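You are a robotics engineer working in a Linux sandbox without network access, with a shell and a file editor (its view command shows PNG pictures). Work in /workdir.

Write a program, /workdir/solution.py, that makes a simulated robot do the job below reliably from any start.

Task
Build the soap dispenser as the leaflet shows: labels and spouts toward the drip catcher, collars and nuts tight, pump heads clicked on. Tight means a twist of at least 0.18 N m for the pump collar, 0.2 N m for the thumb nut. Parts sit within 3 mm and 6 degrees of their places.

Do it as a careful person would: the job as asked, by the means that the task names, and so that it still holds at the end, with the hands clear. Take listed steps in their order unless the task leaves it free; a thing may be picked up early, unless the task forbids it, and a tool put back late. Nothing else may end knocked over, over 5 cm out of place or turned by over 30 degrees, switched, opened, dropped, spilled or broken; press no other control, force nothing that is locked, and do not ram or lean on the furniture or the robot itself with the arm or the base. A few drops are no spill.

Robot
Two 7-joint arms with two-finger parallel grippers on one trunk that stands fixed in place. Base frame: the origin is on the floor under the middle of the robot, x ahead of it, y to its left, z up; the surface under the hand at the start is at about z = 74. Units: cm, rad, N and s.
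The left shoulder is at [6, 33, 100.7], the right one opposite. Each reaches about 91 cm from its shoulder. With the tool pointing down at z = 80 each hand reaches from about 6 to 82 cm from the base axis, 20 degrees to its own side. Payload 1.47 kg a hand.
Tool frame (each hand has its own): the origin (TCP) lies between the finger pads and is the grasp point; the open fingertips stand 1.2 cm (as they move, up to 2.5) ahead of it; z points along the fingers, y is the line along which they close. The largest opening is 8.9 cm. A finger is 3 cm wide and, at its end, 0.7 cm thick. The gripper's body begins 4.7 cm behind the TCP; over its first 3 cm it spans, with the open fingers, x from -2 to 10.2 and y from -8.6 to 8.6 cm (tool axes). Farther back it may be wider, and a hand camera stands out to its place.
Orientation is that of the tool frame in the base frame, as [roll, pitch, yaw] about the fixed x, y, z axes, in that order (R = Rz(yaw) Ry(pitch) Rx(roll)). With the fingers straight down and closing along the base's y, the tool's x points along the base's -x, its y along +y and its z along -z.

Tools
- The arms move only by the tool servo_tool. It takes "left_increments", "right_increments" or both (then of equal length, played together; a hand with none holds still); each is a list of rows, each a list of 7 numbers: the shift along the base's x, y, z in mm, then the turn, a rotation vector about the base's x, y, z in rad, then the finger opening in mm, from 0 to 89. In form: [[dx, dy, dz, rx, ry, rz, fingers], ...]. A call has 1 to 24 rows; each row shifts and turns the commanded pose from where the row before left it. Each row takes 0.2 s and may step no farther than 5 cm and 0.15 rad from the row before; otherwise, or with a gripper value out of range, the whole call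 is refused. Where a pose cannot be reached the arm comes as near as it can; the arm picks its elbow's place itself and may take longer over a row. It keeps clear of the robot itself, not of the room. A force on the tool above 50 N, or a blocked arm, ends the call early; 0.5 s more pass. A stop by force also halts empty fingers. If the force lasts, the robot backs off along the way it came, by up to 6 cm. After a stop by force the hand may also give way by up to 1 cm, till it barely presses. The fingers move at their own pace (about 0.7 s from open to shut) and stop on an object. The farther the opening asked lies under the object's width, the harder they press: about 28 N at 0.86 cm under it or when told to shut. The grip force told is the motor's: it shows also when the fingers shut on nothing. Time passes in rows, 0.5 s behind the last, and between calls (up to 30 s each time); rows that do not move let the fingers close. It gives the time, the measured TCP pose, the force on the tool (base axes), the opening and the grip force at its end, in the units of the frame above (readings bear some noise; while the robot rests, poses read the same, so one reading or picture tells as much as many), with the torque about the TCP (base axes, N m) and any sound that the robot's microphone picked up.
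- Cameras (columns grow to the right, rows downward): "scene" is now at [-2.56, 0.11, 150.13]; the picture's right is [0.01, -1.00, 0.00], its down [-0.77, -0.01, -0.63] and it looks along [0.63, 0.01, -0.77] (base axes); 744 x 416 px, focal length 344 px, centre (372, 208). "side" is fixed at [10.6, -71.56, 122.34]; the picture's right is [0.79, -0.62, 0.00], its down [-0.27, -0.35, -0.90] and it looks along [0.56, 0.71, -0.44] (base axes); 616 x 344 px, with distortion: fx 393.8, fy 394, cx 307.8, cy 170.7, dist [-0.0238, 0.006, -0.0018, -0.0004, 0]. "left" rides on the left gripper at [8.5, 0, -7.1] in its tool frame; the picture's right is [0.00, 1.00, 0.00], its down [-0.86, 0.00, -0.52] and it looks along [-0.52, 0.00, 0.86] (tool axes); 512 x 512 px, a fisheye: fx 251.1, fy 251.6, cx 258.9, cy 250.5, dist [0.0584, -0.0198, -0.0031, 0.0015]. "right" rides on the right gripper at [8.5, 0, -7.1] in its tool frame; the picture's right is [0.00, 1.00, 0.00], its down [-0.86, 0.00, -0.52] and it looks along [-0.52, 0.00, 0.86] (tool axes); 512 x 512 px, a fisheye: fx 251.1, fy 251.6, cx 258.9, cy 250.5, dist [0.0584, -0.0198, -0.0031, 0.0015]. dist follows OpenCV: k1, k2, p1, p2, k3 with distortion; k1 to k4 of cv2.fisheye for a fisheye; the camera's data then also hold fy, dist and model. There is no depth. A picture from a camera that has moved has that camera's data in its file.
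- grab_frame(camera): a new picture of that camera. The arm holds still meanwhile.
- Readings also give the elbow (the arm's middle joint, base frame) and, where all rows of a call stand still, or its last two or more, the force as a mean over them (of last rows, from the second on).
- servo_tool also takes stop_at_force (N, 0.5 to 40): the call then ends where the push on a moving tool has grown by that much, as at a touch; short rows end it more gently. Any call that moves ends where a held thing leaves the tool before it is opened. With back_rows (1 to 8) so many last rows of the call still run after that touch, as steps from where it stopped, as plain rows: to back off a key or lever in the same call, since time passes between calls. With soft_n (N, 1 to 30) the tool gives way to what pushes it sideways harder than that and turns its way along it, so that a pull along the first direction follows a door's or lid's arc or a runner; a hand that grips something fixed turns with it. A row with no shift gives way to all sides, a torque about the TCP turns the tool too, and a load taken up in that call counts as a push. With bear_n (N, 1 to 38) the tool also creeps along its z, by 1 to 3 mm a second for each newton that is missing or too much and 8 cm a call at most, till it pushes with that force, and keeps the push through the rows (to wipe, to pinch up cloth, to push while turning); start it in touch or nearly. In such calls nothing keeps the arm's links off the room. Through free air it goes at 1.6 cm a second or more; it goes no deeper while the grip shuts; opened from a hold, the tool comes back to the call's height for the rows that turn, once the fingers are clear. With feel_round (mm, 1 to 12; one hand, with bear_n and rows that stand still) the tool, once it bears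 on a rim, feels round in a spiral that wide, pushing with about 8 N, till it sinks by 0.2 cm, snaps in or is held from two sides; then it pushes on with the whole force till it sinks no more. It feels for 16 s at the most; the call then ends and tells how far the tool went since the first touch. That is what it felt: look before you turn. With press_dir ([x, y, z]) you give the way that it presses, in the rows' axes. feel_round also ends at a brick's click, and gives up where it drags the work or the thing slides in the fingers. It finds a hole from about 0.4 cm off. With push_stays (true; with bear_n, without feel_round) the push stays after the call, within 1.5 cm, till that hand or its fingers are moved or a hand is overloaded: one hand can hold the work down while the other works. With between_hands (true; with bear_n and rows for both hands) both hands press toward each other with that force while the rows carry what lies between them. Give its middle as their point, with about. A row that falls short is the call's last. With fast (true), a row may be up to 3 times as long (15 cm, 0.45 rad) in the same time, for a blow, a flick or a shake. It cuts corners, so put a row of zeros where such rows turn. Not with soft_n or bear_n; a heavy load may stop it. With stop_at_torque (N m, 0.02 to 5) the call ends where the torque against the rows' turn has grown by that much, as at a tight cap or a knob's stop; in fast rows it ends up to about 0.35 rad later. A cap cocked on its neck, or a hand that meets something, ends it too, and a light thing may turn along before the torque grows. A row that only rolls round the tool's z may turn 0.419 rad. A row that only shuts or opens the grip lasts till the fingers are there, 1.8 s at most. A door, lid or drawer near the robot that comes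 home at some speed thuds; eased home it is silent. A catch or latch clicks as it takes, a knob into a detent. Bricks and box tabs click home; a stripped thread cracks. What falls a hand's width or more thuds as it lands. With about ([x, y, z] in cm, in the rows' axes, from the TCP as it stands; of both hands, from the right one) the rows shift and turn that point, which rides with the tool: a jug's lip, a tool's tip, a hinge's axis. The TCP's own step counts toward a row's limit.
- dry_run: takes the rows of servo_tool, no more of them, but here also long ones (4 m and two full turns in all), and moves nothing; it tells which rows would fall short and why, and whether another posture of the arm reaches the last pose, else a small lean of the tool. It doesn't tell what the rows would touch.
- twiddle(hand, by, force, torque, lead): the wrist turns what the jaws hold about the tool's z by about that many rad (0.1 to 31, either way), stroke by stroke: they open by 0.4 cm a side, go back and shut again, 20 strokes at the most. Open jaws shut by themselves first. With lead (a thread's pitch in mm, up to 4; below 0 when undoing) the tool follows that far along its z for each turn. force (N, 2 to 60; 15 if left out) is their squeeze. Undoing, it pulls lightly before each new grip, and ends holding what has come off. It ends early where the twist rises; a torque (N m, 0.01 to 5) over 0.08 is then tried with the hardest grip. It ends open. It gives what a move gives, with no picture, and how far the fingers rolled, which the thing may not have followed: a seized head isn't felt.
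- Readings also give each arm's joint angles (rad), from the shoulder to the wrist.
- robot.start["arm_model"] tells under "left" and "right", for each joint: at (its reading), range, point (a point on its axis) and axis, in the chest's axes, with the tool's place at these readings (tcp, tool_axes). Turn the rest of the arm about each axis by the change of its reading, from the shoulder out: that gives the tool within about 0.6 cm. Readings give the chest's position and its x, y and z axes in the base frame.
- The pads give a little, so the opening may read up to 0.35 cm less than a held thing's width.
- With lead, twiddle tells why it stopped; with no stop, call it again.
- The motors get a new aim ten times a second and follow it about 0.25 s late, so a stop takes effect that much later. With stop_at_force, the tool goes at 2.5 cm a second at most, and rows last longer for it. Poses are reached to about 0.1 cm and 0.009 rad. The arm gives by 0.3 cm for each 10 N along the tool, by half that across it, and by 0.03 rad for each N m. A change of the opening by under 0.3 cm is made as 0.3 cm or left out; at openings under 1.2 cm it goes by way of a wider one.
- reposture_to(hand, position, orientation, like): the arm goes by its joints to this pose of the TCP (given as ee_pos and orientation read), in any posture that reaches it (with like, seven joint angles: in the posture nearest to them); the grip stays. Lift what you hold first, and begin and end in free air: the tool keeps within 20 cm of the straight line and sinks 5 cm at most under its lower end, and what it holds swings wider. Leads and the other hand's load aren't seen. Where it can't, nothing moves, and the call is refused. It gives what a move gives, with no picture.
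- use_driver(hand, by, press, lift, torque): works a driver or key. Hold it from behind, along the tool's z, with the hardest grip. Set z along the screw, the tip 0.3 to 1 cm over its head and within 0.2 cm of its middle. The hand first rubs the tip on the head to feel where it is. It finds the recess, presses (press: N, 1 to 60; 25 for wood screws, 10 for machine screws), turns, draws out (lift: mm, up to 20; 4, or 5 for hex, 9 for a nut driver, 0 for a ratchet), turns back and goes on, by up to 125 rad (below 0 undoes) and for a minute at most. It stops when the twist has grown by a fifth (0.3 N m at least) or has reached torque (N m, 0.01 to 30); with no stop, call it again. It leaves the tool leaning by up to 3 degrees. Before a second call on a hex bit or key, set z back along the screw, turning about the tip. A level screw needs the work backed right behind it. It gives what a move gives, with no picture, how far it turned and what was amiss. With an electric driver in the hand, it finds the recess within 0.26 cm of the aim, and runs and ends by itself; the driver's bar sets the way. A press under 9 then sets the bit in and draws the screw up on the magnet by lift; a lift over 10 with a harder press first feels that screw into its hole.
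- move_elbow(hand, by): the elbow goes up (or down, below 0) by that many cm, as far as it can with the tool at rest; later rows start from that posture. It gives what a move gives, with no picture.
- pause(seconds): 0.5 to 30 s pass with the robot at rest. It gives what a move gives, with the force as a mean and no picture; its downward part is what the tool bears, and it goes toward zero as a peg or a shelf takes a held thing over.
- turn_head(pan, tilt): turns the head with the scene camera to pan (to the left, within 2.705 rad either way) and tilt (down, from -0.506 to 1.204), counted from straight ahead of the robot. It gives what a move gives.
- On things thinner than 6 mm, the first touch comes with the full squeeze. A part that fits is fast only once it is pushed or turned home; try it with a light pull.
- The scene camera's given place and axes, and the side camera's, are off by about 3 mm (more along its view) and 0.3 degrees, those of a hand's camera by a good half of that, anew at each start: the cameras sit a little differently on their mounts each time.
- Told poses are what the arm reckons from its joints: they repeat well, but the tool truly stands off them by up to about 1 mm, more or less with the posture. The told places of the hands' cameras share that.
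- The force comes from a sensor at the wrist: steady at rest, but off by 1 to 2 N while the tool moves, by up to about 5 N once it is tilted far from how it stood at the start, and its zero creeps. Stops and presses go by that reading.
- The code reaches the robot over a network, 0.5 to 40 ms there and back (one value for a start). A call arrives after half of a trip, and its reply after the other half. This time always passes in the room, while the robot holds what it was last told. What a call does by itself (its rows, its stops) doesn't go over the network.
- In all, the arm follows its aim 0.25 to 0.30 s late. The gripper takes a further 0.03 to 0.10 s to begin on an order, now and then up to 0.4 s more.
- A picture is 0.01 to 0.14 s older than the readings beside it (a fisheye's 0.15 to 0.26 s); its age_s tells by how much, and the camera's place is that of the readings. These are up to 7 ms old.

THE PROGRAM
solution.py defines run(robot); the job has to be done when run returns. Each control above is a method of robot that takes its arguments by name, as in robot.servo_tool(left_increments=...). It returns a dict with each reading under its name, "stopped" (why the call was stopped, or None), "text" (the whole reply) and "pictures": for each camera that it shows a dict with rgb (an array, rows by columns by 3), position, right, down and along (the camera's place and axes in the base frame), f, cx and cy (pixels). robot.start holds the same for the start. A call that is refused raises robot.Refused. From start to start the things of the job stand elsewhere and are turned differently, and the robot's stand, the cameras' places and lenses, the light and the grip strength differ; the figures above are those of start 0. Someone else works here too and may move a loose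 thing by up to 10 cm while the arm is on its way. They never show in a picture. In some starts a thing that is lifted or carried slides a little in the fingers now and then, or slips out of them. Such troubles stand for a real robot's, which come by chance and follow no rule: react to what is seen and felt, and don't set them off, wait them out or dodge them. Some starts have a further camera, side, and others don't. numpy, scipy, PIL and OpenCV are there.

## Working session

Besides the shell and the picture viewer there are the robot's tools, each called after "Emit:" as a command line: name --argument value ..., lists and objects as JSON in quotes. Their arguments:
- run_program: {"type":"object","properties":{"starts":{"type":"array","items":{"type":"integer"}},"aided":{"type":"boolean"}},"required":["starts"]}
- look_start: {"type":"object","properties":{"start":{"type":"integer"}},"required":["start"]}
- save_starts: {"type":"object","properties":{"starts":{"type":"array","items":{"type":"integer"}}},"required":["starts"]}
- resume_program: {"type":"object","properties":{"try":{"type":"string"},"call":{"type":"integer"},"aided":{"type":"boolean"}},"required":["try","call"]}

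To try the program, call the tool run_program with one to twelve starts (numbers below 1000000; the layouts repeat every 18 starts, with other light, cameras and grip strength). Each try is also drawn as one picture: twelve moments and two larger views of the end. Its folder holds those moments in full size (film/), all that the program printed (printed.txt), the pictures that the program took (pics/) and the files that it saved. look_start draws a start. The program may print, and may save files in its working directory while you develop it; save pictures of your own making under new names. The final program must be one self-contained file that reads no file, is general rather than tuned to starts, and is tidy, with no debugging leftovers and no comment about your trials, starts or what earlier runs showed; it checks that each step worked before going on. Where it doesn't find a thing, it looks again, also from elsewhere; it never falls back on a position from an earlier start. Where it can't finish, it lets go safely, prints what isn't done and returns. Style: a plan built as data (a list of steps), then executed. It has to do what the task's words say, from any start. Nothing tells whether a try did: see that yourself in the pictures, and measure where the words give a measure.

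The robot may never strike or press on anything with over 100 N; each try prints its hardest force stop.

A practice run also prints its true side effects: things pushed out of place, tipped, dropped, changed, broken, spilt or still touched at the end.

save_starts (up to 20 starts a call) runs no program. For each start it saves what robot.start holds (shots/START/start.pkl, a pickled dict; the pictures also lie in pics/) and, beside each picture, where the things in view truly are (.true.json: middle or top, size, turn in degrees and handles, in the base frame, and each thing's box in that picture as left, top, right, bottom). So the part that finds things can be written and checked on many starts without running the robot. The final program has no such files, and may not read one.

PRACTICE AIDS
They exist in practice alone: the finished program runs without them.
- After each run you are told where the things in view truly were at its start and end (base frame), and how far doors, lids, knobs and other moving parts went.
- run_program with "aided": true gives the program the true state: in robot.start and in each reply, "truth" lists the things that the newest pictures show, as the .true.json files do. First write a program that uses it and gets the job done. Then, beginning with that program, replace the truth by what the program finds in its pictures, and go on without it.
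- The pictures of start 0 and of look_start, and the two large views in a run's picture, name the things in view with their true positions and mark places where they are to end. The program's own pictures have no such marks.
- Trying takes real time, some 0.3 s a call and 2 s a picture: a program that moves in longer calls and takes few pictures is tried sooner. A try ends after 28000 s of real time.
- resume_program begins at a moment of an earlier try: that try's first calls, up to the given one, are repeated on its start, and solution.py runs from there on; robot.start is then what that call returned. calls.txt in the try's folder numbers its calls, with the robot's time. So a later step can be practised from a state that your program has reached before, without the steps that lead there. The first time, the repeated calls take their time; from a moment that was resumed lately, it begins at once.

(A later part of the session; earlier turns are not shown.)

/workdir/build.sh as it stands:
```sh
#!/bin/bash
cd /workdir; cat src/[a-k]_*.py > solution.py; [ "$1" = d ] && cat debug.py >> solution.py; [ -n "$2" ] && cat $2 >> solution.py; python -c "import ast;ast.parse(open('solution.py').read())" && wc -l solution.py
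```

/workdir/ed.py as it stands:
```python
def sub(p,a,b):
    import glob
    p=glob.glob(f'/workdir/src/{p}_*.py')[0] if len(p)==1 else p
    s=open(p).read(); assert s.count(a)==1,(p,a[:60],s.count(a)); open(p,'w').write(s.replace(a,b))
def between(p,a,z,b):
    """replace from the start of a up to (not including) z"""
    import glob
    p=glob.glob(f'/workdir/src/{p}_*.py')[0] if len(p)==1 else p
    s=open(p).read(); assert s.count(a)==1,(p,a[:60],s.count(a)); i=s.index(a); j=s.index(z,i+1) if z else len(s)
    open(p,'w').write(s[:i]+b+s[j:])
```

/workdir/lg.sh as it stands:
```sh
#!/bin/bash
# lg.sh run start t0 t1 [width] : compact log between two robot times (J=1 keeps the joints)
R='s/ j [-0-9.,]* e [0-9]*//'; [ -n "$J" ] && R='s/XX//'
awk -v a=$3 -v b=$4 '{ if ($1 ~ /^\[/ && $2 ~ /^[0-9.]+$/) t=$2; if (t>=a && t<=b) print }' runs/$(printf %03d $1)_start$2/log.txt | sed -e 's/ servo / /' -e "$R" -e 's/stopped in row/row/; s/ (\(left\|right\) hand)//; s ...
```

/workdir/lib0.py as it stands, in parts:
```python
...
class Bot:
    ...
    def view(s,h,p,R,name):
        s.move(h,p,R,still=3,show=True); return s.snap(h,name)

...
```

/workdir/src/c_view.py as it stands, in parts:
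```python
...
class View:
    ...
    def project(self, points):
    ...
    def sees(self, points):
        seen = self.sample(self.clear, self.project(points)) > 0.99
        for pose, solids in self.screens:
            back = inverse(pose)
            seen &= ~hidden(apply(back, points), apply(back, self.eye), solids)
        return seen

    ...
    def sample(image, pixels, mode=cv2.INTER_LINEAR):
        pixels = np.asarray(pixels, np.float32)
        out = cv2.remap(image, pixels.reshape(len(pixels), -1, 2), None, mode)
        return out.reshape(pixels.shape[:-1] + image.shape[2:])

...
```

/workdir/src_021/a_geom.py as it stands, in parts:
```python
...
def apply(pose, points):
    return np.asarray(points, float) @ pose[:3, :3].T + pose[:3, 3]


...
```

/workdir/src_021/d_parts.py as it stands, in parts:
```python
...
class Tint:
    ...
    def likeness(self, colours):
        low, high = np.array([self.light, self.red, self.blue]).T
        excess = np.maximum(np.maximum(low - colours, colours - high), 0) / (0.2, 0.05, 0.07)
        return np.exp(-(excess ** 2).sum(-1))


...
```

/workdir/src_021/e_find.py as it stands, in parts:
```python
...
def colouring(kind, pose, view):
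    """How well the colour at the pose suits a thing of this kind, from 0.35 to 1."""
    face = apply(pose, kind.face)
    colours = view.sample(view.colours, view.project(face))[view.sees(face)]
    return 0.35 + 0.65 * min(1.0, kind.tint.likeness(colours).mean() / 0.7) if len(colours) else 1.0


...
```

```bash
cd /workdir && cat > e1.py <<'EOF'
from ed import *
between('e','def colouring(kind, pose, view):','def examine','''def colouring(kind, pose, view):
    """How well the colour at the pose suits this kind, up to 1. It counts less where a fallen part may glare."""
    face, least = apply(pose, kind.face), 0.7 if kind.standing else 0.35
    colours = view.sample(view.colours, view.project(face))[view.sees(face)]
    return np.interp(kind.tint.likeness(colours).mean(), (0, 0.7), (least, 1)) if len(colours) else 1.0


''')
EOF
python e1.py && ./build.sh d
```

```text
1964 solution.py
```

Emit:
run_program --starts '[0,2,3,4,5,6,7,8,11,12,13,14]' --aided true

```text
start 0: the program ran to its end; ended at 1270 s after 359 calls; force stops 0; side effects: none; picture: runs/023_start0/film.png
truly, at the start (base frame, cm): shampoo bottle middle [80.2, 10.4, 79.5], turned 24.0 degrees; pump tube middle [76.1, -29.1, 81.3], turned 56.0 degrees; conditioner bottle middle [71.3, 22.7, 79.5], turned 49.0 degrees; pump tube middle [73.0, -33.7, 81.3], turned 56.0 degrees; body wash bottle middle [47.8, -1.3, 79.5], turned 4.0 degrees; pump tube middle [69.9, -38.2, 81.3], turned 56.0 degrees; lock bar middle [59.1, 32.4, 74.4], turned -90.0 degrees; drip catcher middle [43.5, 22.2, 74.8], turned -63.0 degrees; pump collar middle [58.3, -21.5, 75.2], turned 92.0 degrees; pump head middle [49.3, -21.9, 75.4], turned -88.0 degrees; pump collar middle [58.6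, -27.9, 75.2], turned 92.0 degrees; pump head middle [49.6, -28.3, 75.4], turned -88.0 degrees; pump collar middle [58.8, -34.3, 75.2], turned 92.0 degrees; pump head middle [49.8, -34.7, 75.4], turned -88.0 degrees; thumb nut middle [58.0, -40.0, 75.1], turned 92.0 degrees; thumb nut middle [50.0, -40.4, 75.1], turned 92.0 degrees
truly, at the end (base frame, cm): shampoo bottle middle [70.0, 7.0, 80.7], turned -90.0 degrees; pump tube middle [69.9, 0.1, 83.4], turned 74.0 degrees; conditioner bottle middle [69.9, 0.1, 80.7], turned -89.0 degrees; pump tube middle [70.0, -7.0, 83.4], turned 86.0 degrees; body wash bottle middle [69.9, -6.9, 80.7], turned -90.0 degrees; pump tube middle [70.0, 7.1, 83.4], turned 86.0 degrees; lock bar middle [69.9, 0.0, 85.0], turned -90.0 degrees; drip catcher middle [63.9, 0.0, 76.0], turned -90.0 degrees; pump collar middle [69.9, -6.9, 85.9], turned 113.0 degrees; pump head middle [68.0, 7.1, 90.0], turned -90.0 degrees; pump collar middle [70.0, 7.0, 85.9], turned 104.0 degrees; pump head middle [67.9, 0.1, 90.0], turned -90.0 degrees; pump collar middle [69.9, 0.1, 85.9], turned 108.0 degrees; pump head middle [68.0, -7.0, 90.0], turned -90.0 degrees; thumb nut middle [69.9, 12.5, 86.1], turned 34.0 degrees; thumb nut middle [69.9, -12.5, 86.1], turned 49.0 degrees
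1270.5 aim the spout of the body wash head The dispenser is built.
cpu 50

start 2: the program ran to its end; ended at 746 s after 320 calls; force stops 0; side effects: none; picture: runs/023_start2/film.png
truly, at the start (base frame, cm): shampoo bottle middle [77.8, 27.5, 79.5], turned -18.0 degrees; pump tube middle [71.5, -21.3, 81.3], turned 76.0 degrees; conditioner bottle middle [75.0, 3.8, 79.5], turned 68.0 degrees; pump tube middle [70.2, -26.6, 81.3], turned 76.0 degrees; body wash bottle middle [41.7, 25.5, 79.5], turned -58.0 degrees; pump tube middle [68.9, -32.0, 81.3], turned 76.0 degrees; lock bar middle [58.2, 30.2, 74.4], turned -59.0 degrees; drip catcher middle [43.8, 3.5, 74.8], turned -79.0 degrees; pump collar middle [57.3, -23.4, 75.2], turned 79.0 degrees; pump head middle [48.5, -21.6, 75.4], turned -101.0 degrees; pump collar middle [56.1, -29.6, 75.2], turned 79.0 degrees; pump head middle [47.3, -27.9, 75.4], turned -101.0 degrees; pump collar middle [54.9, -35.9, 75.2], turned 79.0 degrees; pump head middle [46.0, -34.2, 75.4], turned -101.0 degrees; thumb nut middle [52.8, -41.3, 75.1], turned 79.0 degrees; thumb nut middle [45.0, -39.8, 75.1], turned 79.0 degrees
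truly, at the end (base frame, cm): shampoo bottle middle [77.8, 27.5, 79.5], turned -18.0 degrees; pump tube middle [71.5, -21.3, 81.3], turned 76.0 degrees; conditioner bottle middle [75.0, 3.8, 79.5], turned 68.0 degrees; pump tube middle [70.2, -26.6, 81.3], turned 76.0 degrees; body wash bottle middle [41.7, 25.5, 79.5], turned -58.0 degrees; pump tube middle [68.9, -32.0, 81.3], turned 76.0 degrees; lock bar middle [58.2, 30.2, 74.4], turned -59.0 degrees; drip catcher middle [58.8, 4.0, 76.4], turned -88.0 degrees; pump collar middle [57.3, -23.4, 75.2], turned 79.0 degrees; pump head middle [48.5, -21.6, 75.4], turned -101.0 degrees; pump collar middle [56.1, -29.6, 75.2], turned 79.0 degrees; pump head middle [47.3, -27.9, 75.4], turned -101.0 degrees; pump collar middle [54.9, -35.9, 75.2], turned 79.0 degrees; pump head middle [46.0, -34.2, 75.4], turned -101.0 degrees; thumb nut middle [52.8, -41.3, 75.1], turned 79.0 degrees; thumb nut middle [45.0, -39.8, 75.1], turned 79.0 degrees
121.8 put the drip catcher in place   again: it slipped out of the fingers
190.4 put the drip catcher in place   again: the drip catcher isn't to be seen
740.8 put the drip catcher in place Stopped: the drip catcher isn't to be seen
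745.9 put the drip catcher in place Not done: put the drip catcher in place; put the shampoo bottle in place; put the conditio
cpu 86

start 3: the program ran to its end; ended at 1320 s after 395 calls; force stops 0; side effects: none; picture: runs/023_start3/film.png
truly, at the start (base frame, cm): shampoo bottle middle [81.7, 29.4, 79.5], turned 29.0 degrees; pump tube middle [68.6, -15.8, 81.3], turned 96.0 degrees; conditioner bottle middle [66.9, 26.4, 79.5], turned 152.0 degrees; pump tube middle [69.2, -21.2, 81.3], turned 96.0 degrees; body wash bottle middle [75.3, 1.7, 79.5], turned -134.0 degrees; pump tube middle [69.8, -26.7, 81.3], turned 96.0 degrees; lock bar middle [57.6, 38.2, 74.4], turned -87.0 degrees; drip catcher middle [36.4, 18.4, 74.8], turned 82.0 degrees; pump collar middle [58.3, -16.1, 75.2], turned 88.0 degrees; pump head middle [49.3, -15.8, 75.4], turned -92.0 degrees; pump collar middle [58.0, -22.5, 75.2], turned 88.0 degrees; pump head middle [49.0, -22.2, 75.4], turned -92.0 degrees; pump collar middle [57.8, -28.9, 75.2], turned 88.0 degrees; pump head middle [48.8, -28.6, 75.4], turned -92.0 degrees; thumb nut middle [56.6, -34.6, 75.1], turned 88.0 degrees; thumb nut middle [48.6, -34.3, 75.1], turned 88.0 degrees
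truly, at the end (base frame, cm): shampoo bottle middle [65.0, 12.1, 80.7], turned -90.0 degrees; pump tube middle [65.0, 12.1, 83.4], turned 125.0 degrees; conditioner bottle middle [65.0, 5.0, 80.7], turned -89.0 degrees; pump tube middle [65.0, 5.0, 83.4], turned 111.0 degrees; body wash bottle middle [65.0, -2.0, 80.7], turned -89.0 degrees; pump tube middle [65.1, -1.9, 83.4], turned 114.0 degrees; lock bar middle [64.9, 5.1, 85.0], turned -90.0 degrees; drip catcher middle [58.9, 5.0, 76.0], turned 90.0 degrees; pump collar middle [65.0, -2.0, 85.9], turned 102.0 degrees; pump head middle [63.1, -1.9, 90.0], turned -90.0 degrees; pump collar middle [65.0, 12.1, 85.9], turned 122.0 degrees; pump head middle [63.0, 12.1, 90.1], turned -90.0 degrees; pump collar middle [65.0, 5.0, 85.9], turned 77.0 degrees; pump head middle [63.1, 5.3, 90.0], turned -98.0 degrees; thumb nut middle [65.0, 17.5, 86.1], turned -10.0 degrees; thumb nut middle [65.0, -7.5, 86.1], turned 43.0 degrees
990.1 put the left thumb nut in place   again: it slipped out of the fingers
1319.8 aim the spout of the body wash head The dispenser is built.
cpu 55

start 4: the program ran to its end; ended at 1266 s after 366 calls; force stops 0; side effects: none; picture: runs/023_start4/film.png
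truly, at the start (base frame, cm): shampoo bottle middle [89.5, 16.1, 79.5], turned 51.0 degrees; pump tube middle [74.4, -32.5, 81.3], turned 84.0 degrees; conditioner bottle middle [29.8, 17.1, 79.5], turned 78.0 degrees; pump tube middle [73.8, -37.9, 81.3], turned 84.0 degrees; body wash bottle middle [75.1, -15.7, 79.5], turned 21.0 degrees; pump tube middle [73.2, -43.4, 81.3], turned 84.0 degrees; lock bar middle [50.5, 40.8, 74.4], turned 59.0 degrees; drip catcher middle [36.9, 1.9, 74.8], turned 107.0 degrees; pump collar middle [61.0, -33.1, 75.2], turned 74.0 degrees; pump head middle [52.3, -30.7, 75.4], turned -106.0 degrees; pump collar middle [59.3, -39.3, 75.2], turned 74.0 degrees; pump head middle [50.6, -36.9, 75.4], turned -106.0 degrees; pump collar middle [57.5, -45.5, 75.2], turned 74.0 degrees; pump head middle [48.9, -43.1, 75.4], turned -106.0 degrees; thumb nut middle [55.1, -50.7, 75.1], turned 74.0 degrees; thumb nut middle [47.4, -48.5, 75.1], turned 74.0 degrees
truly, at the end (base frame, cm): shampoo bottle middle [65.0, 2.0, 80.7], turned -89.0 degrees; pump tube middle [65.0, -5.0, 83.4], turned 111.0 degrees; conditioner bottle middle [65.0, -5.0, 80.7], turned -90.0 degrees; pump tube middle [65.0, 2.0, 83.4], turned 115.0 degrees; body wash bottle middle [64.9, -11.9, 80.7], turned -90.0 degrees; pump tube middle [64.9, -11.9, 83.4], turned 98.0 degrees; lock bar middle [65.0, -5.0, 85.0], turned -90.0 degrees; drip catcher middle [58.9, -5.0, 76.0], turned 90.0 degrees; pump collar middle [64.9, -11.9, 85.9], turned 109.0 degrees; pump head middle [62.9, -11.9, 90.0], turned -90.0 degrees; pump collar middle [65.0, 2.0, 85.9], turned 104.0 degrees; pump head middle [63.0, 2.0, 90.0], turned -91.0 degrees; pump collar middle [65.0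, -5.0, 85.9], turned 73.0 degrees; pump head middle [63.0, -4.9, 90.0], turned -91.0 degrees; thumb nut middle [64.9, -17.5, 86.1], turned 42.0 degrees; thumb nut middle [65.0, 7.5, 86.1], turned 31.0 degrees
1266.2 aim the spout of the body wash head The dispenser is built.
cpu 53

start 5: the program ran to its end; ended at 1275 s after 368 calls; force stops 0; side effects: none; picture: runs/023_start5/film.png
truly, at the start (base frame, cm): shampoo bottle middle [77.0, 22.2, 79.5], turned -131.0 degrees; pump tube middle [76.0, -8.5, 81.3], turned 78.0 degrees; conditioner bottle middle [85.2, 34.7, 79.5], turned 160.0 degrees; pump tube middle [74.8, -13.9, 81.3], turned 78.0 degrees; body wash bottle middle [35.7, 43.8, 79.5], turned -150.0 degrees; pump tube middle [73.7, -19.3, 81.3], turned 78.0 degrees; lock bar middle [62.7, 42.1, 74.4], turned -107.0 degrees; drip catcher middle [47.2, 28.6, 74.8], turned 106.0 degrees; pump collar middle [57.4, -14.1, 75.2], turned 93.0 degrees; pump head middle [48.4, -14.5, 75.4], turned -87.0 degrees; pump collar middle [57.7, -20.4, 75.2], turned 93.0 degrees; pump head middle [48.7, -20.9, 75.4], turned -87.0 degrees; pump collar middle [58.0, -26.8, 75.2], turned 93.0 degrees; pump head middle [49.1, -27.3, 75.4], turned -87.0 degrees; thumb nut middle [57.3, -32.6, 75.1], turned 93.0 degrees; thumb nut middle [49.4, -33.0, 75.1], turned 93.0 degrees
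truly, at the end (base frame, cm): shampoo bottle middle [64.9, 17.0, 80.7], turned -90.0 degrees; pump tube middle [64.9, 9.9, 83.4], turned 94.0 degrees; conditioner bottle middle [64.9, 10.0, 80.7], turned -90.0 degrees; pump tube middle [64.9, 3.1, 83.4], turned 94.0 degrees; body wash bottle middle [64.9, 3.1, 80.7], turned -90.0 degrees; pump tube middle [65.0, 17.1, 83.4], turned 108.0 degrees; lock bar middle [64.9, 10.0, 85.0], turned -90.0 degrees; drip catcher middle [58.8, 10.1, 76.0], turned 90.0 degrees; pump collar middle [64.9, 3.1, 85.9], turned 104.0 degrees; pump head middle [62.9, 3.1, 90.0], turned -90.0 degrees; pump collar middle [64.9, 17.0, 85.9], turned 60.0 degrees; pump head middle [63.0, 17.1, 90.1], turned -89.0 degrees; pump collar middle [64.9, 10.0, 85.9], turned 99.0 degrees; pump head middle [63.0, 9.9, 90.1], turned -88.0 degrees; thumb nut middle [64.9, 22.5, 86.1], turned 34.0 degrees; thumb nut middle [64.9, -2.5, 86.1], turned 50.0 degrees
1275.4 aim the spout of the body wash head The dispenser is built.
cpu 54

start 6: the program ran to its end; ended at 1325 s after 389 calls; force stops 0; side effects: none; picture: runs/023_start6/film.png
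truly, at the start (base frame, cm): shampoo bottle middle [90.5, 11.3, 79.5], turned 34.0 degrees; pump tube middle [75.2, -32.3, 81.3], turned 67.0 degrees; conditioner bottle middle [72.2, 19.8, 79.5], turned 126.0 degrees; pump tube middle [73.1, -37.3, 81.3], turned 67.0 degrees; body wash bottle middle [49.0, 23.9, 79.5], turned -44.0 degrees; pump tube middle [71.0, -42.4, 81.3], turned 67.0 degrees; lock bar middle [49.1, -5.1, 74.4], turned -87.0 degrees; drip catcher middle [36.4, 0.4, 74.8], turned -68.0 degrees; pump collar middle [50.3, -33.6, 75.2], turned 119.0 degrees; pump head middle [42.4, -38.0, 75.4], turned -61.0 degrees; pump collar middle [53.4, -39.2, 75.2], turned 119.0 degrees; pump head middle [45.6, -43.6, 75.4], turned -61.0 degrees; pump collar middle [56.5, -44.8, 75.2], turned 119.0 degrees; pump head middle [48.7, -49.2, 75.4], turned -61.0 degrees; thumb nut middle [58.4, -50.3, 75.1], turned 119.0 degrees; thumb nut middle [51.5, -54.2, 75.1], turned 119.0 degrees
truly, at the end (base frame, cm): shampoo bottle middle [65.0, -2.9, 80.7], turned -90.0 degrees; pump tube middle [65.0, -2.9, 83.4], turned 83.0 degrees; conditioner bottle middle [65.0, -10.0, 80.7], turned -90.0 degrees; pump tube middle [65.0, -17.0, 83.4], turned 81.0 degrees; body wash bottle middle [65.0, -17.0, 80.7], turned -89.0 degrees; pump tube middle [65.0, -10.0, 83.4], turned 98.0 degrees; lock bar middle [65.0, -10.1, 85.0], turned -90.0 degrees; drip catcher middle [59.0, -10.0, 76.0], turned -90.0 degrees; pump collar middle [65.0, -17.0, 85.9], turned 104.0 degrees; pump head middle [63.0, -17.0, 90.0], turned -90.0 degrees; pump collar middle [65.0, -2.9, 85.9], turned 117.0 degrees; pump head middle [63.0, -2.9, 90.0], turned -90.0 degrees; pump collar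 middle [65.0, -10.0, 85.9], turned 118.0 degrees; pump head middle [63.0, -10.0, 90.0], turned -90.0 degrees; thumb nut middle [65.0, 2.5, 86.1], turned -162.0 degrees; thumb nut middle [65.0, -22.5, 86.1], turned -153.0 degrees
193.0 put the shampoo bottle in place   again: the label of the shampoo wasn't to be seen
1325.4 aim the spout of the body wash head The dispenser is built.
cpu 55

start 7: the program ran to its end; ended at 1445 s after 439 calls; force stops 1, the hardest at 65 N; side effects: none; picture: runs/023_start7/film.png
truly, at the start (base frame, cm): shampoo bottle middle [75.3, 30.8, 79.5], turned 83.0 degrees; pump tube middle [81.4, -18.0, 81.3], turned 86.0 degrees; conditioner bottle middle [72.2, 18.2, 79.5], turned -28.0 degrees; pump tube middle [81.0, -23.5, 81.3], turned 86.0 degrees; body wash bottle middle [47.1, 7.8, 79.5], turned -71.0 degrees; pump tube middle [80.7, -29.0, 81.3], turned 86.0 degrees; lock bar middle [64.0, 26.1, 74.4], turned -88.0 degrees; drip catcher middle [39.8, 24.1, 74.8], turned 8.0 degrees; pump collar middle [61.2, -29.7, 75.2], turned 94.0 degrees; pump head middle [52.2, -30.3, 75.4], turned -86.0 degrees; pump collar middle [61.6, -36.1, 75.2], turned 94.0 degrees; pump head middle [52.7, -36.7, 75.4], turned -86.0 degrees; pump collar middle [62.1, -42.5, 75.2], turned 94.0 degrees; pump head middle [53.1, -43.1, 75.4], turned -86.0 degrees; thumb nut middle [61.4, -48.2, 75.1], turned 94.0 degrees; thumb nut middle [53.5, -48.8, 75.1], turned 94.0 degrees
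truly, at the end (base frame, cm): shampoo bottle middle [69.9, 2.1, 80.7], turned -90.0 degrees; pump tube middle [70.0, -12.0, 83.4], turned 87.0 degrees; conditioner bottle middle [70.0, -5.0, 80.7], turned -90.0 degrees; pump tube middle [70.0, -4.9, 83.4], turned 101.0 degrees; body wash bottle middle [70.0, -12.0, 80.7], turned -90.0 degrees; pump tube middle [70.0, 2.1, 83.4], turned 116.0 degrees; lock bar middle [70.1, -5.0, 85.0], turned -90.0 degrees; drip catcher middle [64.0, -5.1, 76.0], turned -90.0 degrees; pump collar middle [70.0, -12.0, 85.9], turned 110.0 degrees; pump head middle [68.0, -12.0, 90.0], turned -89.0 degrees; pump collar middle [69.9, 2.1, 85.9], turned 105.0 degrees; pump head middle [68.0, 2.1, 90.0], turned -90.0 degrees; pump collar middle [70.0, -5.0, 85.9], turned 123.0 degrees; pump head middle [68.0, -4.9, 90.0], turned -90.0 degrees; thumb nut middle [70.0, -17.5, 86.1], turned 51.0 degrees; thumb nut middle [70.0, 7.5, 86.1], turned 35.0 degrees
116.2 put the drip catcher in place   again: it has been moved
181.5 put the shampoo bottle in place   again: it slipped out of the fingers
267.6 put the shampoo bottle in place   again: stopped in row 3 (left hand): the force on the tool passed its limit at 65 N (the
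1444.9 aim the spout of the body wash head The dispenser is built.
cpu 65

start 8: the program ran to its end; ended at 1295 s after 378 calls; force stops 0; side effects: none; picture: runs/023_start8/film.png
truly, at the start (base frame, cm): shampoo bottle middle [74.4, 40.3, 79.5], turned 143.0 degrees; pump tube middle [76.7, -12.0, 81.3], turned 78.0 degrees; conditioner bottle middle [75.4, 15.9, 79.5], turned 29.0 degrees; pump tube middle [75.5, -17.4, 81.3], turned 78.0 degrees; body wash bottle middle [76.7, 4.5, 79.5], turned 80.0 degrees; pump tube middle [74.4, -22.8, 81.3], turned 78.0 degrees; lock bar middle [60.0, 50.9, 74.4], turned -103.0 degrees; drip catcher middle [41.1, 9.8, 74.8], turned -97.0 degrees; pump collar middle [62.0, -11.8, 75.2], turned 87.0 degrees; pump head middle [53.0, -11.3, 75.4], turned -93.0 degrees; pump collar middle [61.6, -18.2, 75.2], turned 87.0 degrees; pump head middle [52.6, -17.7, 75.4], turned -93.0 degrees; pump collar middle [61.3, -24.6, 75.2], turned 87.0 degrees; pump head middle [52.3, -24.1, 75.4], turned -93.0 degrees; thumb nut middle [59.9, -30.2, 75.1], turned 87.0 degrees; thumb nut middle [51.9, -29.8, 75.1], turned 87.0 degrees
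truly, at the end (base frame, cm): shampoo bottle middle [65.0, 17.0, 80.7], turned -90.0 degrees; pump tube middle [65.0, 3.0, 83.4], turned 94.0 degrees; conditioner bottle middle [65.0, 10.0, 80.7], turned -89.0 degrees; pump tube middle [65.0, 10.1, 83.4], turned 94.0 degrees; body wash bottle middle [65.0, 3.0, 80.7], turned -90.0 degrees; pump tube middle [65.0, 17.1, 83.4], turned 109.0 degrees; lock bar middle [65.1, 10.0, 85.0], turned -90.0 degrees; drip catcher middle [58.9, 10.0, 76.0], turned -90.0 degrees; pump collar middle [65.0, 3.0, 85.9], turned 122.0 degrees; pump head middle [63.0, 3.0, 90.0], turned -90.0 degrees; pump collar middle [65.0, 17.0, 85.9], turned 76.0 degrees; pump head middle [63.0, 17.1, 90.0], turned -90.0 degrees; pump collar middle [65.0, 10.0, 85.9], turned 100.0 degrees; pump head middle [63.0, 10.0, 90.0], turned -89.0 degrees; thumb nut middle [65.0, 22.5, 86.1], turned 29.0 degrees; thumb nut middle [65.0, -2.5, 86.1], turned 41.0 degrees
1294.8 aim the spout of the body wash head The dispenser is built.
cpu 57

start 11: the program ran to its end; ended at 1419 s after 451 calls; force stops 0; side effects: none; picture: runs/023_start11/film.png
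truly, at the start (base frame, cm): shampoo bottle middle [76.3, 24.3, 79.5], turned -144.0 degrees; pump tube middle [73.9, -17.2, 81.3], turned 105.0 degrees; conditioner bottle middle [83.8, 37.6, 79.5], turned 60.0 degrees; pump tube middle [75.3, -22.5, 81.3], turned 105.0 degrees; body wash bottle middle [48.4, 8.5, 79.5], turned 154.0 degrees; pump tube middle [76.7, -27.8, 81.3], turned 105.0 degrees; lock bar middle [64.6, 57.5, 74.4], turned 173.0 degrees; drip catcher middle [53.3, 40.6, 74.8], turned 40.0 degrees; pump collar middle [60.6, -16.4, 75.2], turned 99.0 degrees; pump head middle [51.7, -17.8, 75.4], turned -81.0 degrees; pump collar middle [61.6, -22.7, 75.2], turned 99.0 degrees; pump head middle [52.8, -24.1, 75.4], turned -81.0 degrees; pump collar middle [62.7, -29.0, 75.2], turned 99.0 degrees; pump head middle [53.8, -30.5, 75.4], turned -81.0 degrees; thumb nut middle [62.6, -34.8, 75.1], turned 99.0 degrees; thumb nut middle [54.7, -36.1, 75.1], turned 99.0 degrees
truly, at the end (base frame, cm): shampoo bottle middle [64.9, 17.1, 80.7], turned -89.0 degrees; pump tube middle [65.0, 17.1, 83.4], turned 135.0 degrees; conditioner bottle middle [65.0, 10.1, 80.7], turned -89.0 degrees; pump tube middle [65.0, 10.1, 83.4], turned 121.0 degrees; body wash bottle middle [65.0, 3.1, 80.7], turned -90.0 degrees; pump tube middle [65.0, 3.0, 83.4], turned 119.0 degrees; lock bar middle [65.1, 10.1, 85.0], turned 90.0 degrees; drip catcher middle [59.0, 10.2, 76.0], turned -90.0 degrees; pump collar middle [65.0, 3.1, 85.9], turned 119.0 degrees; pump head middle [63.0, 3.0, 90.0], turned -90.0 degrees; pump collar middle [64.9, 17.1, 85.9], turned 115.0 degrees; pump head middle [63.0, 17.1, 90.0], turned -90.0 degrees; pump collar middle [65.0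, 10.1, 85.9], turned 111.0 degrees; pump head middle [63.0, 10.1, 90.0], turned -90.0 degrees; thumb nut middle [65.0, -2.5, 86.1], turned 41.0 degrees; thumb nut middle [65.0, 22.5, 86.1], turned 16.0 degrees
348.1 put the body wash bottle in place   again: the body wash doesn't go down to its seat
374.0 put the body wash bottle in place   again: the body wash didn't stay where it was put
1418.9 aim the spout of the body wash head The dispenser is built.
cpu 58

start 12: the program ran to its end; ended at 1405 s after 434 calls; force stops 0; side effects: none; picture: runs/023_start12/film.png
truly, at the start (base frame, cm): shampoo bottle middle [77.1, 40.9, 79.5], turned -136.0 degrees; pump tube middle [80.0, -27.3, 81.3], turned 55.0 degrees; conditioner bottle middle [75.2, 28.8, 79.5], turned 118.0 degrees; pump tube middle [76.8, -31.8, 81.3], turned 55.0 degrees; body wash bottle middle [78.7, -2.6, 79.5], turned -99.0 degrees; pump tube middle [73.6, -36.3, 81.3], turned 55.0 degrees; lock bar middle [63.4, 38.8, 74.4], turned 98.0 degrees; drip catcher middle [50.1, 1.7, 74.8], turned 101.0 degrees; pump collar middle [54.8, -18.5, 75.2], turned 89.0 degrees; pump head middle [45.8, -18.4, 75.4], turned -91.0 degrees; pump collar middle [54.7, -24.9, 75.2], turned 89.0 degrees; pump head middle [45.7, -24.8, 75.4], turned -91.0 degrees; pump collar middle [54.7, -31.3, 75.2], turned 89.0 degrees; pump head middle [45.7, -31.2, 75.4], turned -91.0 degrees; thumb nut middle [53.6, -37.0, 75.1], turned 89.0 degrees; thumb nut middle [45.6, -36.9, 75.1], turned 89.0 degrees
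truly, at the end (base frame, cm): shampoo bottle middle [70.0, 7.1, 80.7], turned -90.0 degrees; pump tube middle [70.0, 0.1, 83.4], turned 74.0 degrees; conditioner bottle middle [70.0, 0.1, 80.7], turned -89.0 degrees; pump tube middle [70.0, -6.9, 83.4], turned 87.0 degrees; body wash bottle middle [70.0, -6.9, 80.7], turned -89.0 degrees; pump tube middle [70.0, 7.1, 83.4], turned 86.0 degrees; lock bar middle [70.0, 0.0, 85.0], turned 90.0 degrees; drip catcher middle [64.0, 0.1, 76.0], turned 90.0 degrees; pump collar middle [70.0, 7.1, 85.9], turned 74.0 degrees; pump head middle [68.0, -6.9, 90.0], turned -90.0 degrees; pump collar middle [70.0, 0.1, 85.9], turned 106.0 degrees; pump head middle [68.0, 7.1, 90.0], turned -89.0 degrees; pump collar middle [70.0, -6.9, 85.9], turned 90.0 degrees; pump head middle [68.0, 0.0, 90.0], turned -88.0 degrees; thumb nut middle [70.0, 12.5, 86.1], turned 27.0 degrees; thumb nut middle [70.0, -12.5, 86.1], turned 46.0 degrees
127.2 put the drip catcher in place   again: it slipped out of the fingers
502.9 put the shampoo collar in place   again: the fingers met something on the way down
1405.3 aim the spout of the body wash head The dispenser is built.
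cpu 65

start 13: the program ran to its end; ended at 1235 s after 356 calls; force stops 0; side effects: none; picture: runs/023_start13/film.png
truly, at the start (base frame, cm): shampoo bottle middle [46.4, 35.7, 79.5], turned 32.0 degrees; pump tube middle [78.3, -13.7, 81.3], turned 86.0 degrees; conditioner bottle middle [77.4, 36.3, 79.5], turned -85.0 degrees; pump tube middle [77.9, -19.2, 81.3], turned 86.0 degrees; body wash bottle middle [72.4, 26.2, 79.5], turned -100.0 degrees; pump tube middle [77.6, -24.7, 81.3], turned 86.0 degrees; lock bar middle [63.6, 36.2, 74.4], turned -92.0 degrees; drip catcher middle [44.8, 23.3, 74.8], turned -180.0 degrees; pump collar middle [63.0, -23.0, 75.2], turned 80.0 degrees; pump head middle [54.1, -21.5, 75.4], turned -100.0 degrees; pump collar middle [61.9, -29.3, 75.2], turned 80.0 degrees; pump head middle [53.0, -27.8, 75.4], turned -100.0 degrees; pump collar middle [60.8, -35.7, 75.2], turned 80.0 degrees; pump head middle [51.9, -34.1, 75.4], turned -100.0 degrees; thumb nut middle [58.9, -41.1, 75.1], turned 80.0 degrees; thumb nut middle [51.0, -39.7, 75.1], turned 80.0 degrees
truly, at the end (base frame, cm): shampoo bottle middle [65.0, 12.0, 80.7], turned -89.0 degrees; pump tube middle [65.0, -2.0, 83.4], turned 102.0 degrees; conditioner bottle middle [65.0, 5.0, 80.7], turned -89.0 degrees; pump tube middle [65.0, 5.0, 83.4], turned 102.0 degrees; body wash bottle middle [65.0, -2.0, 80.7], turned -90.0 degrees; pump tube middle [65.0, 12.1, 83.4], turned 115.0 degrees; lock bar middle [65.0, 5.1, 85.0], turned -90.0 degrees; drip catcher middle [59.0, 4.9, 76.0], turned 90.0 degrees; pump collar middle [65.0, -2.0, 85.9], turned 42.0 degrees; pump head middle [63.0, -2.0, 90.0], turned -90.0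 degrees; pump collar middle [65.0, 5.0, 85.9], turned 99.0 degrees; pump head middle [63.0, 12.0, 90.0], turned -90.0 degrees; pump collar middle [65.0, 12.0, 85.9], turned 110.0 degrees; pump head middle [63.0, 5.0, 90.0], turned -90.0 degrees; thumb nut middle [65.0, -7.5, 86.1], turned 32.0 degrees; thumb nut middle [65.0, 17.5, 86.1], turned 19.0 degrees
1235.0 aim the spout of the body wash head The dispenser is built.
cpu 51

start 14: the program ran to its end; ended at 1367 s after 405 calls; force stops 0; side effects: none; picture: runs/023_start14/film.png
truly, at the start (base frame, cm): shampoo bottle middle [84.9, 27.6, 79.5], turned 107.0 degrees; pump tube middle [70.9, -28.8, 81.3], turned 73.0 degrees; conditioner bottle middle [82.3, 36.1, 79.5], turned 97.0 degrees; pump tube middle [69.3, -34.1, 81.3], turned 73.0 degrees; body wash bottle middle [47.9, -7.5, 79.5], turned 73.0 degrees; pump tube middle [67.8, -39.3, 81.3], turned 73.0 degrees; lock bar middle [43.8, 37.8, 74.4], turned 18.0 degrees; drip catcher middle [36.0, 21.2, 74.8], turned 179.0 degrees; pump collar middle [52.6, -22.7, 75.2], turned 105.0 degrees; pump head middle [43.9, -25.0, 75.4], turned -75.0 degrees; pump collar middle [54.3, -28.8, 75.2], turned 105.0 degrees; pump head middle [45.6, -31.2, 75.4], turned -75.0 degrees; pump collar middle [55.9, -35.0, 75.2], turned 105.0 degrees; pump head middle [47.2, -37.4, 75.4], turned -75.0 degrees; thumb nut middle [56.4, -40.8, 75.1], turned 105.0 degrees; thumb nut middle [48.7, -42.9, 75.1], turned 105.0 degrees
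truly, at the end (base frame, cm): shampoo bottle middle [65.0, 7.1, 80.7], turned -89.0 degrees; pump tube middle [65.0, -7.0, 83.4], turned 89.0 degrees; conditioner bottle middle [65.0, 0.1, 80.7], turned -89.0 degrees; pump tube middle [65.0, 0.0, 83.4], turned 104.0 degrees; body wash bottle middle [65.0, -7.0, 80.7], turned -90.0 degrees; pump tube middle [65.0, 7.0, 83.4], turned 104.0 degrees; lock bar middle [65.1, 0.1, 85.0], turned -90.0 degrees; drip catcher middle [58.9, 0.1, 76.0], turned 90.0 degrees; pump collar middle [65.0, -7.0, 85.9], turned 118.0 degrees; pump head middle [63.0, -7.0, 90.0], turned -91.0 degrees; pump collar middle [65.0, 7.1, 85.9], turned 125.0 degrees; pump head middle [63.0, 7.0, 90.0], turned -90.0 degrees; pump collar middle [65.0, 0.1, 85.9], turned 102.0 degrees; pump head middle [63.0, 0.0, 90.0], turned -90.0 degrees; thumb nut middle [65.0, 12.5, 86.1], turned 28.0 degrees; thumb nut middle [65.0, -12.5, 86.1], turned 46.0 degrees
1259.2 put the shampoo head in place   again: it has been moved
1366.7 aim the spout of the body wash head The dispenser is built.
cpu 61
```

```bash
cd /workdir && ./lg.sh 23 3 1225 1275 165 | sed -n 1,40p; echo ......; ./lg.sh 23 3 980 1015 165 | head -20
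```

```text
1225.9 l n17 stop=5 p 65,11.99,92.92 a -20.1,5.1,-0 F -0.7,-0.9,0.9 w 2.39 row 13: TOUCH
   lower over 0.28 goal [64.99 12.01 92.64]
1227.7 l n6 bear=22 p 65.18,11.94,91.87 a -20.2,5.8,-0 F -3.4,0.3,14.1 w 2.37 heard: snap
1229.5 l n3  p 65.26,11.97,91.85 a -20.2,5.8,-0 F -0.1,-0.5,-0.3 w 4.0
1232.1 l n10  p 64.99,12.04,97.7 a -19.6,5.2,-0.2 F -0.1,-0.4,-0.3 w 4.0
  look v105 left
   confirm pump head m0.69 s1.00 (65.04,12.01,88.95 y-0.1 t0.0) -> (65.00,12.01,88.95 y5.1 t0.0) TRUE [63.0, 11.9] z[88.9, 91.3] y5.0 t2
   base m0.43 s0.39 (65.08,4.92,74.00 y0.1 t0.0)
## 1232.1 aim the spout of the shampoo head
1235.6 l n13  p 65.08,11.94,98.98 a 14.8,-0.3,0.2 F -0.2,-0.7,-0.2 w 4.0
  look v106 left
   pin pump head True m0.78 s1.00 (65.01,12.06,88.95 y5.0 t0.0) TRUE [63.0, 11.9] z[88.9, 91.3] y5.0 t2
1237.3 l n5  p 65.01,12.03,97.93 a 14.8,-0.3,0.2 F -0.4,-0.4,-0.4 w 4.0
1241.2 l n17 stop=6 p 65,12.06,91.87 a 14.8,-0.3,0.2 F -0.2,-0.6,-0.4 w 4.0
   lower over -0.07 goal [65.01 12.06 91.94]
  look v107 left
   pin pump head True m0.66 s1.00 (64.98,12.07,88.95 y5.0 t0.0) TRUE [63.0, 11.9] z[88.9, 91.3] y5.0 t2
1242.9 l n3  p 64.98,12.04,91.88 a 14.8,0.2,0 F -0.7,-1.3,-0.2 w 2.39
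  look v108 left
   pin pump head True m0.65 s0.72 (64.96,12.10,88.95 y5.1 t0.0) TRUE [63.0, 11.9] z[88.9, 91.3] y5.0 t2
1244.6 l n5  p 64.99,12.06,91.89 a 9.6,0.2,-0 F -0.7,-0.6,-0.3 w 2.39
1246.0 l n3  p 64.99,12.06,91.89 a 9.6,0.2,-0 F -0.3,-0.4,-0.4 w 4.0
1248.6 l n10  p 64.97,12.04,98.84 a 9.6,0.2,-0 F -0.1,-0.9,-0.4 w 4.0
  look v109 left
   confirm pump head m0.81 s1.00 (65.04,12.01,88.95 y-0.1 t0.0) -> (65.00,12.12,88.95 y-0.1 t0.0) TRUE [63.0, 12.1] z[88.9, 91.3] y0.0 t2
   base m0.45 s0.36 (65.15,5.03,74.00 y-0.1 t0.0)
## 1248.6 put the conditioner head in place
   plan pump head 0.0s 0.5 r True (65.02,5.01,89.50 y-0.1 t0.0) [17.  5. -0.] 20
   plan pump head 0.1s 0.8 l True (65.02,5.01,89.50 y-0.1 t0.0) [-5.  0.  0.] -0
1253.4 l n19  p 41.96,46.03,105.99 a 0.2,14.7,-0.1 F -0.3,-0.7,-0.3 w 8.88
1257.3 r n17  p 50.71,-28.56,84.54 a 16.7,4.9,-0.1 F 0.2,0.7,0.1 w 4.0
  look v110 right
   pin pump head True m0.78 s1.00 (50.83,-28.63,74.40 y-2.6 t0.0) TRUE [48.8, -28.6] z[74.4, 76.5] y-2.0 t0
1259.0 r n5  p 50.71,-28.66,83.51 a 17.2,4.9,-0.1 F 0.4,0.5,-0.1 w 4.0
1263.0 r n17 stop=6 p 50.78,-28.64,77.54 a 17.2,5,-0.1 F 0.1,0.8,-0.1 w 4.0
   lower over 0.03 goal [ 50.79 -28.64  77.51]
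  look v111 right
   pin pump head True m0.63 s1.00 (50.89,-28.65,74.40 y-2.5 t0.0) TRUE [48.8, -28.6] z[74.4, 76.5] y-2.0 t0
1264.5 r n3  p 50.77,-28.64,77.53 a 17.7,4.9,-0.1 F 0.2,0.7,-0.2 w 2.39
  look v112 right
......
980.1 r n17 stop=6 p 56.58,-34.81,77.48 a 74.8,20.1,0 F 0.3,0.6,-0.2 w 3.8
   lower over -0.02 goal [ 56.57 -34.83  77.5 ]
  look v091 right
   pin thumb nut True m0.76 s1.00 (56.58,-34.64,74.40 y0.0 t0.0) TRUE [56.6, -34.6] z[74.4, 75.8] y178.0 t0
981.9 r n3  p 56.58,-34.81,77.48 a 74.8,20.1,0 F 0.2,0.6,-0.2 w 2.65
  look v092 right
   pin thumb nut True m0.77 s0.66 (56.63,-34.66,74.40 y0.0 t0.0) TRUE [56.6, -34.6] z[74.4, 75.8] y178.0 t0
984.4 r n9  p 56.59,-34.85,84.46 a 74.8,20.1,0 F 0.2,0.8,-0.8 w 2.65
990.1 r n24  p 52.19,13.5,93.45 a 45.9,19.8,-0.1 F 0.1,0.6,-0.4 w 0.0 heard: thud row 24: the held thing left the tool
## 990.1   again: it slipped out of the fingers
991.5 r n3  p 52.19,13.49,93.45 a 45.9,19.8,-0.1 F 0.2,0.7,-0.3 w 1.47
996.9 r n24  p 41.87,-46.03,105.97 a -0.3,15,0.2 F 0.3,1,-0.2 w 1.47
997.8 r n2  p 41.89,-45.99,105.98 a -0.1,15,0.2 F 0.2,0.8,0 w 1.47
1001.8 l n17  p 45.13,15.86,97.47 a -23.8,19.5,-0.1 F -0.1,-0.6,0.1 w 6.23
1003.4 l n3  p 45.13,15.86,97.47 a -23.8,19.5,-0.1 F 0.1,-0.5,0.1 w 8.83
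  look v093 left
   refind thumb nut True  0s (52.32,14.74,74.00 y0.0 t0.0) TRUE [52.4, 14.7] z[74.0, 75.4] y125.0 t0
   plan thumb nut 0.2s 0.5 l True (65.05,17.51,86.00 y-15.1 t0.0) [-45.   0.   0.] -60
1007.7 l n16  p 52.33,14.71,83.72 a -45.1,0.1,0.1 F 0,-0.5,0.1 w 4.05
  look v094 left
```

```bash
cd /workdir && J=1 ./lg.sh 23 7 172 290 200 | grep -v -e '^  look' -e '   base' | cut -c1-185 | head -60
```

```text
172.1 l n5  p 75.34,30.63,92.33 a 72.8,16,-0.2 F 0,0.1,-0.2 w 4.36 j 0.2,0.8,-0.1,1,-0.2,1.3,1.4 e 117
176.3 l n18 stop=6 p 75.38,30.64,86.33 a 72.8,16,-0.2 F 0,0.1,0 w 4.36 j 0.2,0.9,-0.1,1.1,-0.2,1.1,1.5 e 116
   lower over 0.02 goal [75.35 30.66 86.31]
   pin shampoo True m0.68 s0.87 (75.37,30.83,74.00 y172.9 t0.0) TRUE [75.3, 30.8] z[74.0, 85.0] y173.0 t0
177.7 l n3  p 75.34,30.63,86.3 a 73.2,15.8,0.1 F 0.2,-0.5,-0.1 w 2.48 j 0.2,0.9,-0.1,1.1,-0.2,1.1,1.5 e 116
   pin shampoo True m0.72 s0.70 (75.42,30.80,74.00 y172.9 t0.0) TRUE [75.4, 30.8] z[74.0, 85.0] y173.0 t0
180.2 l n9  p 75.38,30.65,93.34 a 73.2,15.9,-0 F 0.3,0,-2.8 w 2.48 j 0.2,0.8,-0.1,0.9,-0.2,1.3,1.4 e 116
181.5 l n24  p 67.76,30.62,93.25 a 73.2,16,-0.1 F 0.4,0.2,0 w 0.0 j 0.3,0.5,-0.2,1.5,-0.2,1.1,1.5 e 124 row 4: the held thing left the tool
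## 181.5   again: it slipped out of the fingers
182.8 l n3  p 67.76,30.62,93.27 a 73.2,16,-0.1 F 0.2,-0.2,-0.3 w 1.48 j 0.3,0.5,-0.2,1.5,-0.2,1.1,1.5 e 124
187.2 l n19  p 61.4,30.99,96.89 a -2,26,0.2 F 0,0.1,-0.1 w 1.48 j 0.1,0,-0.1,2.2,-0,0.5,0 e 130
189.0 l n3  p 61.4,30.98,96.88 a -1.8,26,0.2 F -0.1,0.2,0.1 w 8.88 j 0.1,0,-0.1,2.2,-0,0.5,0 e 130
   refind shampoo True FALLEN 1s (75.97,29.00,74.00 y-19.2 t0.0) TRUE [76.7, 28.6] z[74.0, 79.4] y161.0 t90
   plan shampoo 1.3s None
   plan shampoo 1.2s 7.1 l False (60.00,33.00,74.00 y-120.0 t0.0) [-19.  35.   0.] -120
   plan shampoo 1.2s None
   plan shampoo 1.2s 7.3 l False (50.00,38.00,74.00 y-120.0 t0.0) [-19.  35.   0.] -120
199.3 l n17  p 72.22,18.17,93.04 a -47.6,0,-0.1 F 0.1,0.1,0.1 w 4.36 j 0.2,0.8,0.1,0.9,-0.1,1.4,-0.6 e 116
   pin conditioner True m0.79 s1.00 (72.38,18.23,74.00 y62.4 t0.0) TRUE [72.2, 18.2] z[74.0, 85.0] y62.0 t0
201.0 l n5  p 72.4,18.29,91.96 a -47.7,0,-0.1 F 0,0,0.2 w 4.36 j 0.2,0.8,0.1,0.9,-0.1,1.4,-0.6 e 116
205.0 l n17 stop=6 p 72.42,18.27,85.98 a -47.6,0,-0.1 F 0.1,-0.1,0.1 w 4.32 j 0.2,0.9,0.1,1.1,-0.1,1.2,-0.6 e 116
   lower over -0.01 goal [72.38 18.23 85.99]
   pin conditioner True m0.83 s0.89 (72.37,18.23,74.00 y62.4 t0.0) TRUE [72.2, 18.2] z[74.0, 85.0] y62.0 t0
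206.7 l n3  p 72.43,18.26,86.01 a -47.7,0,-0.1 F 0.2,-0.5,0.3 w 2.48 j 0.2,0.9,0.1,1.1,-0.1,1.2,-0.6 e 116
   pin conditioner True m0.82 s0.71 (72.41,18.25,74.00 y62.4 t0.0) TRUE [72.3, 18.2] z[74.0, 85.0] y63.0 t0
209.1 l n9  p 72.38,18.26,93 a -47.7,0,-0.1 F 0,-0.2,-2.8 w 2.48 j 0.2,0.8,0.1,0.9,-0.1,1.4,-0.6 e 116
213.1 l n17  p 43.51,25.47,90.01 a -20.3,-0.2,-0.2 F 0.1,-0.1,-2.6 w 2.48 j 0.2,-0.2,0,2.5,0,0.9,-0.2 e 130
   sinking CONDITIONER -0.02
   held conditioner  (43.45,25.45,78.00 y89.8 t0.3) TRUE [43.3, 25.4] z[78.0, 89.0] y90.0 t0
215.2 l n7  p 50.02,22.99,89.99 a -20.3,0.2,0 F 0.1,-0.1,-2.6 w 2.48 j 0.2,0,0.1,2.2,0,0.9,-0.1 e 130
219.0 l n19 stop=5 p 50.01,22.99,86.03 a -20.2,0.2,0 F 0.2,0.2,-2 w 2.48 j 0.2,0.1,0.1,2.3,-0,0.8,-0.1 e 129 row 16: TOUCH
   lower over 0.02 goal [50.01 23.01 86.01]
220.3 l n3  p 50.01,22.98,86.03 a -20.2,0.2,0 F 0.3,-0.2,-0.1 w 4.36 j 0.2,0.1,0.1,2.3,-0,0.8,-0.1 e 129
222.9 l n10  p 49.99,23,93 a -20.2,0.2,0 F 0.3,-0.2,0 w 4.36 j 0.2,-0,0.1,2.2,0,1,-0.1 e 130
   confirm conditioner m0.79 s1.00 (50.00,23.00,74.00 y90.0 t0.0) -> (50.04,22.97,74.00 y89.8 t0.0) TRUE [49.9, 22.9] z[74.0, 85.0] y90.0 t0
   plan shampoo 1.3s 7.5 l False (45.00,43.00,74.00 y-120.0 t0.0) [-19.  35.   0.] -120
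228.1 l n16  p 77.28,28.58,84.95 a -18.9,34.8,-0.3 F -0.2,0.1,0.1 w 6.96 j -0.1,0.7,0.2,1.7,0.3,0.2,-0.6 e 120
   pin shampoo True m0.69 s1.00 (75.83,29.08,74.00 y-19.2 t0.0) TRUE [76.7, 28.6] z[74.0, 79.4] y161.0 t90
229.8 l n5  p 77.17,28.64,83.96 a -18.9,34.8,-0.3 F -0.1,0.1,0.2 w 6.96 j -0.1,0.7,0.2,1.7,0.3,0.2,-0.6 e 120
233.7 l n17 stop=6 p 77.15,28.58,77.94 a -19,35.2,-0.1 F 0,0.1,0.2 w 6.96 j -0.1,0.8,0.2,1.7,0.3,0.1,-0.7 e 117
   lower over -0.03 goal [77.14 28.62 77.97]
   pin shampoo True m0.78 s0.69 (75.83,29.10,74.00 y-19.1 t0.0) TRUE [76.7, 28.6] z[74.0, 79.4] y161.0 t90
235.4 l n3  p 77.16,28.61,77.97 a -19.2,35.1,-0 F 0.8,0.4,0.1 w 5.4 j -0.1,0.8,0.2,1.7,0.3,0.1,-0.7 e 117
   pin shampoo True m0.63 s0.55 (75.82,29.05,74.00 y-19.2 t0.0) TRUE [76.7, 28.6] z[74.0, 79.4] y160.0 t90
237.8 l n9  p 77.2,28.61,84.97 a -19.2,35.2,-0.1 F -0.1,0.1,-2.6 w 5.4 j -0.1,0.7,0.2,1.7,0.3,0.2,-0.6 e 120
242.6 l n21  p 45.78,44.34,81.99 a -120,35.1,0.2 F 0.3,-0.2,-1.9 w 5.4 j -1.1,0.5,0.7,2,0,1.3,-2.5 e 124
   sinking FALLEN[SHAMPOO] 0.02
   held shampoo  (46.47,45.57,78.02 y-119.9 t0.2) TRUE [46.0, 44.7] z[78.0, 83.5] y60.0 t90
244.9 l n8  p 44.32,41.71,81.93 a -120,35.1,0.2 F 0.3,-0.3,-2 w 5.4 j -1.1,0.5,0.8,2.1,0.1,1.2,-2.5 e 125
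248.6 l n19 stop=5 p 44.34,41.67,77.91 a -120,35.1,0.2 F 0.4,-0.3,-2 w 5.4 j -1.1,0.6,0.7,2.1,0,1.1,-2.5 e 124 row 16: TOUCH
   lower over -0.06 goal [44.31 41.76 77.97]
250.0 l n3  p 44.33,41.66,77.92 a -120,35.1,0.2 F 0.4,-0.2,0.7 w 6.96 j -1.1,0.6,0.7,2.1,0,1.1,-2.5 e 124
252.6 l n10  p 44.32,41.71,84.95 a -120,35.1,0.2 F 0.3,-0.2,0.6 w 6.96 j -1.1,0.4,0.8,2.1,0.1,1.3,-2.5 e 126
   confirm shampoo m0.80 s1.00 (45.00,43.00,74.00 y-120.0 t0.0) -> (45.13,42.85,74.00 y-120.2 t0.0) TRUE [44.6, 42.0] z[74.0, 79.4] y59.0 t90
   plan shampoo 0.9s 3.9 r False (37.69,-8.33,78.66 y-150.0 t90.0) [60. 35. -0.] 30
259.1 l n24  p 42.51,45.29,105.9 a -22.1,18.6,-0.2 F 0.3,0.2,-0.1 w 6.96 j -1.5,-0.7,0.7,2.3,0.8,1.4,-1.4 e 125
261.1 l n7  p 42.07,46.04,106.01 a -0.3,15,-0.2 F 0.2,0,-0.1 w 6.96 j -1.6,-0.9,0.8,2.3,0.8,1.4,-1 e 123
266.5 r n24  p 43.79,38.58,106.53 a 61.2,37.3,1.4 F -4.4,-36.3,-1.3 w 7.0 j 0.8,0.9,0.6,0.8,-0.6,0.9,0.2 e 116
267.6 r n10  p 43.9,39.52,105.54 a 62,40.1,3.1 F 0.7,-0.2,-0.9 w 7.0 j 0.8,0.9,0.6,0.9,-0.5,0.8,0.2 e 116 row 3: the force on the tool passed its limit at 65 N (the readings are from af
## 267.6   again: row 3: the force on the tool passed its limit at 65 N (the readings are from after the stop) (hand on the other arm); the commanded pose is now the measured one
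```

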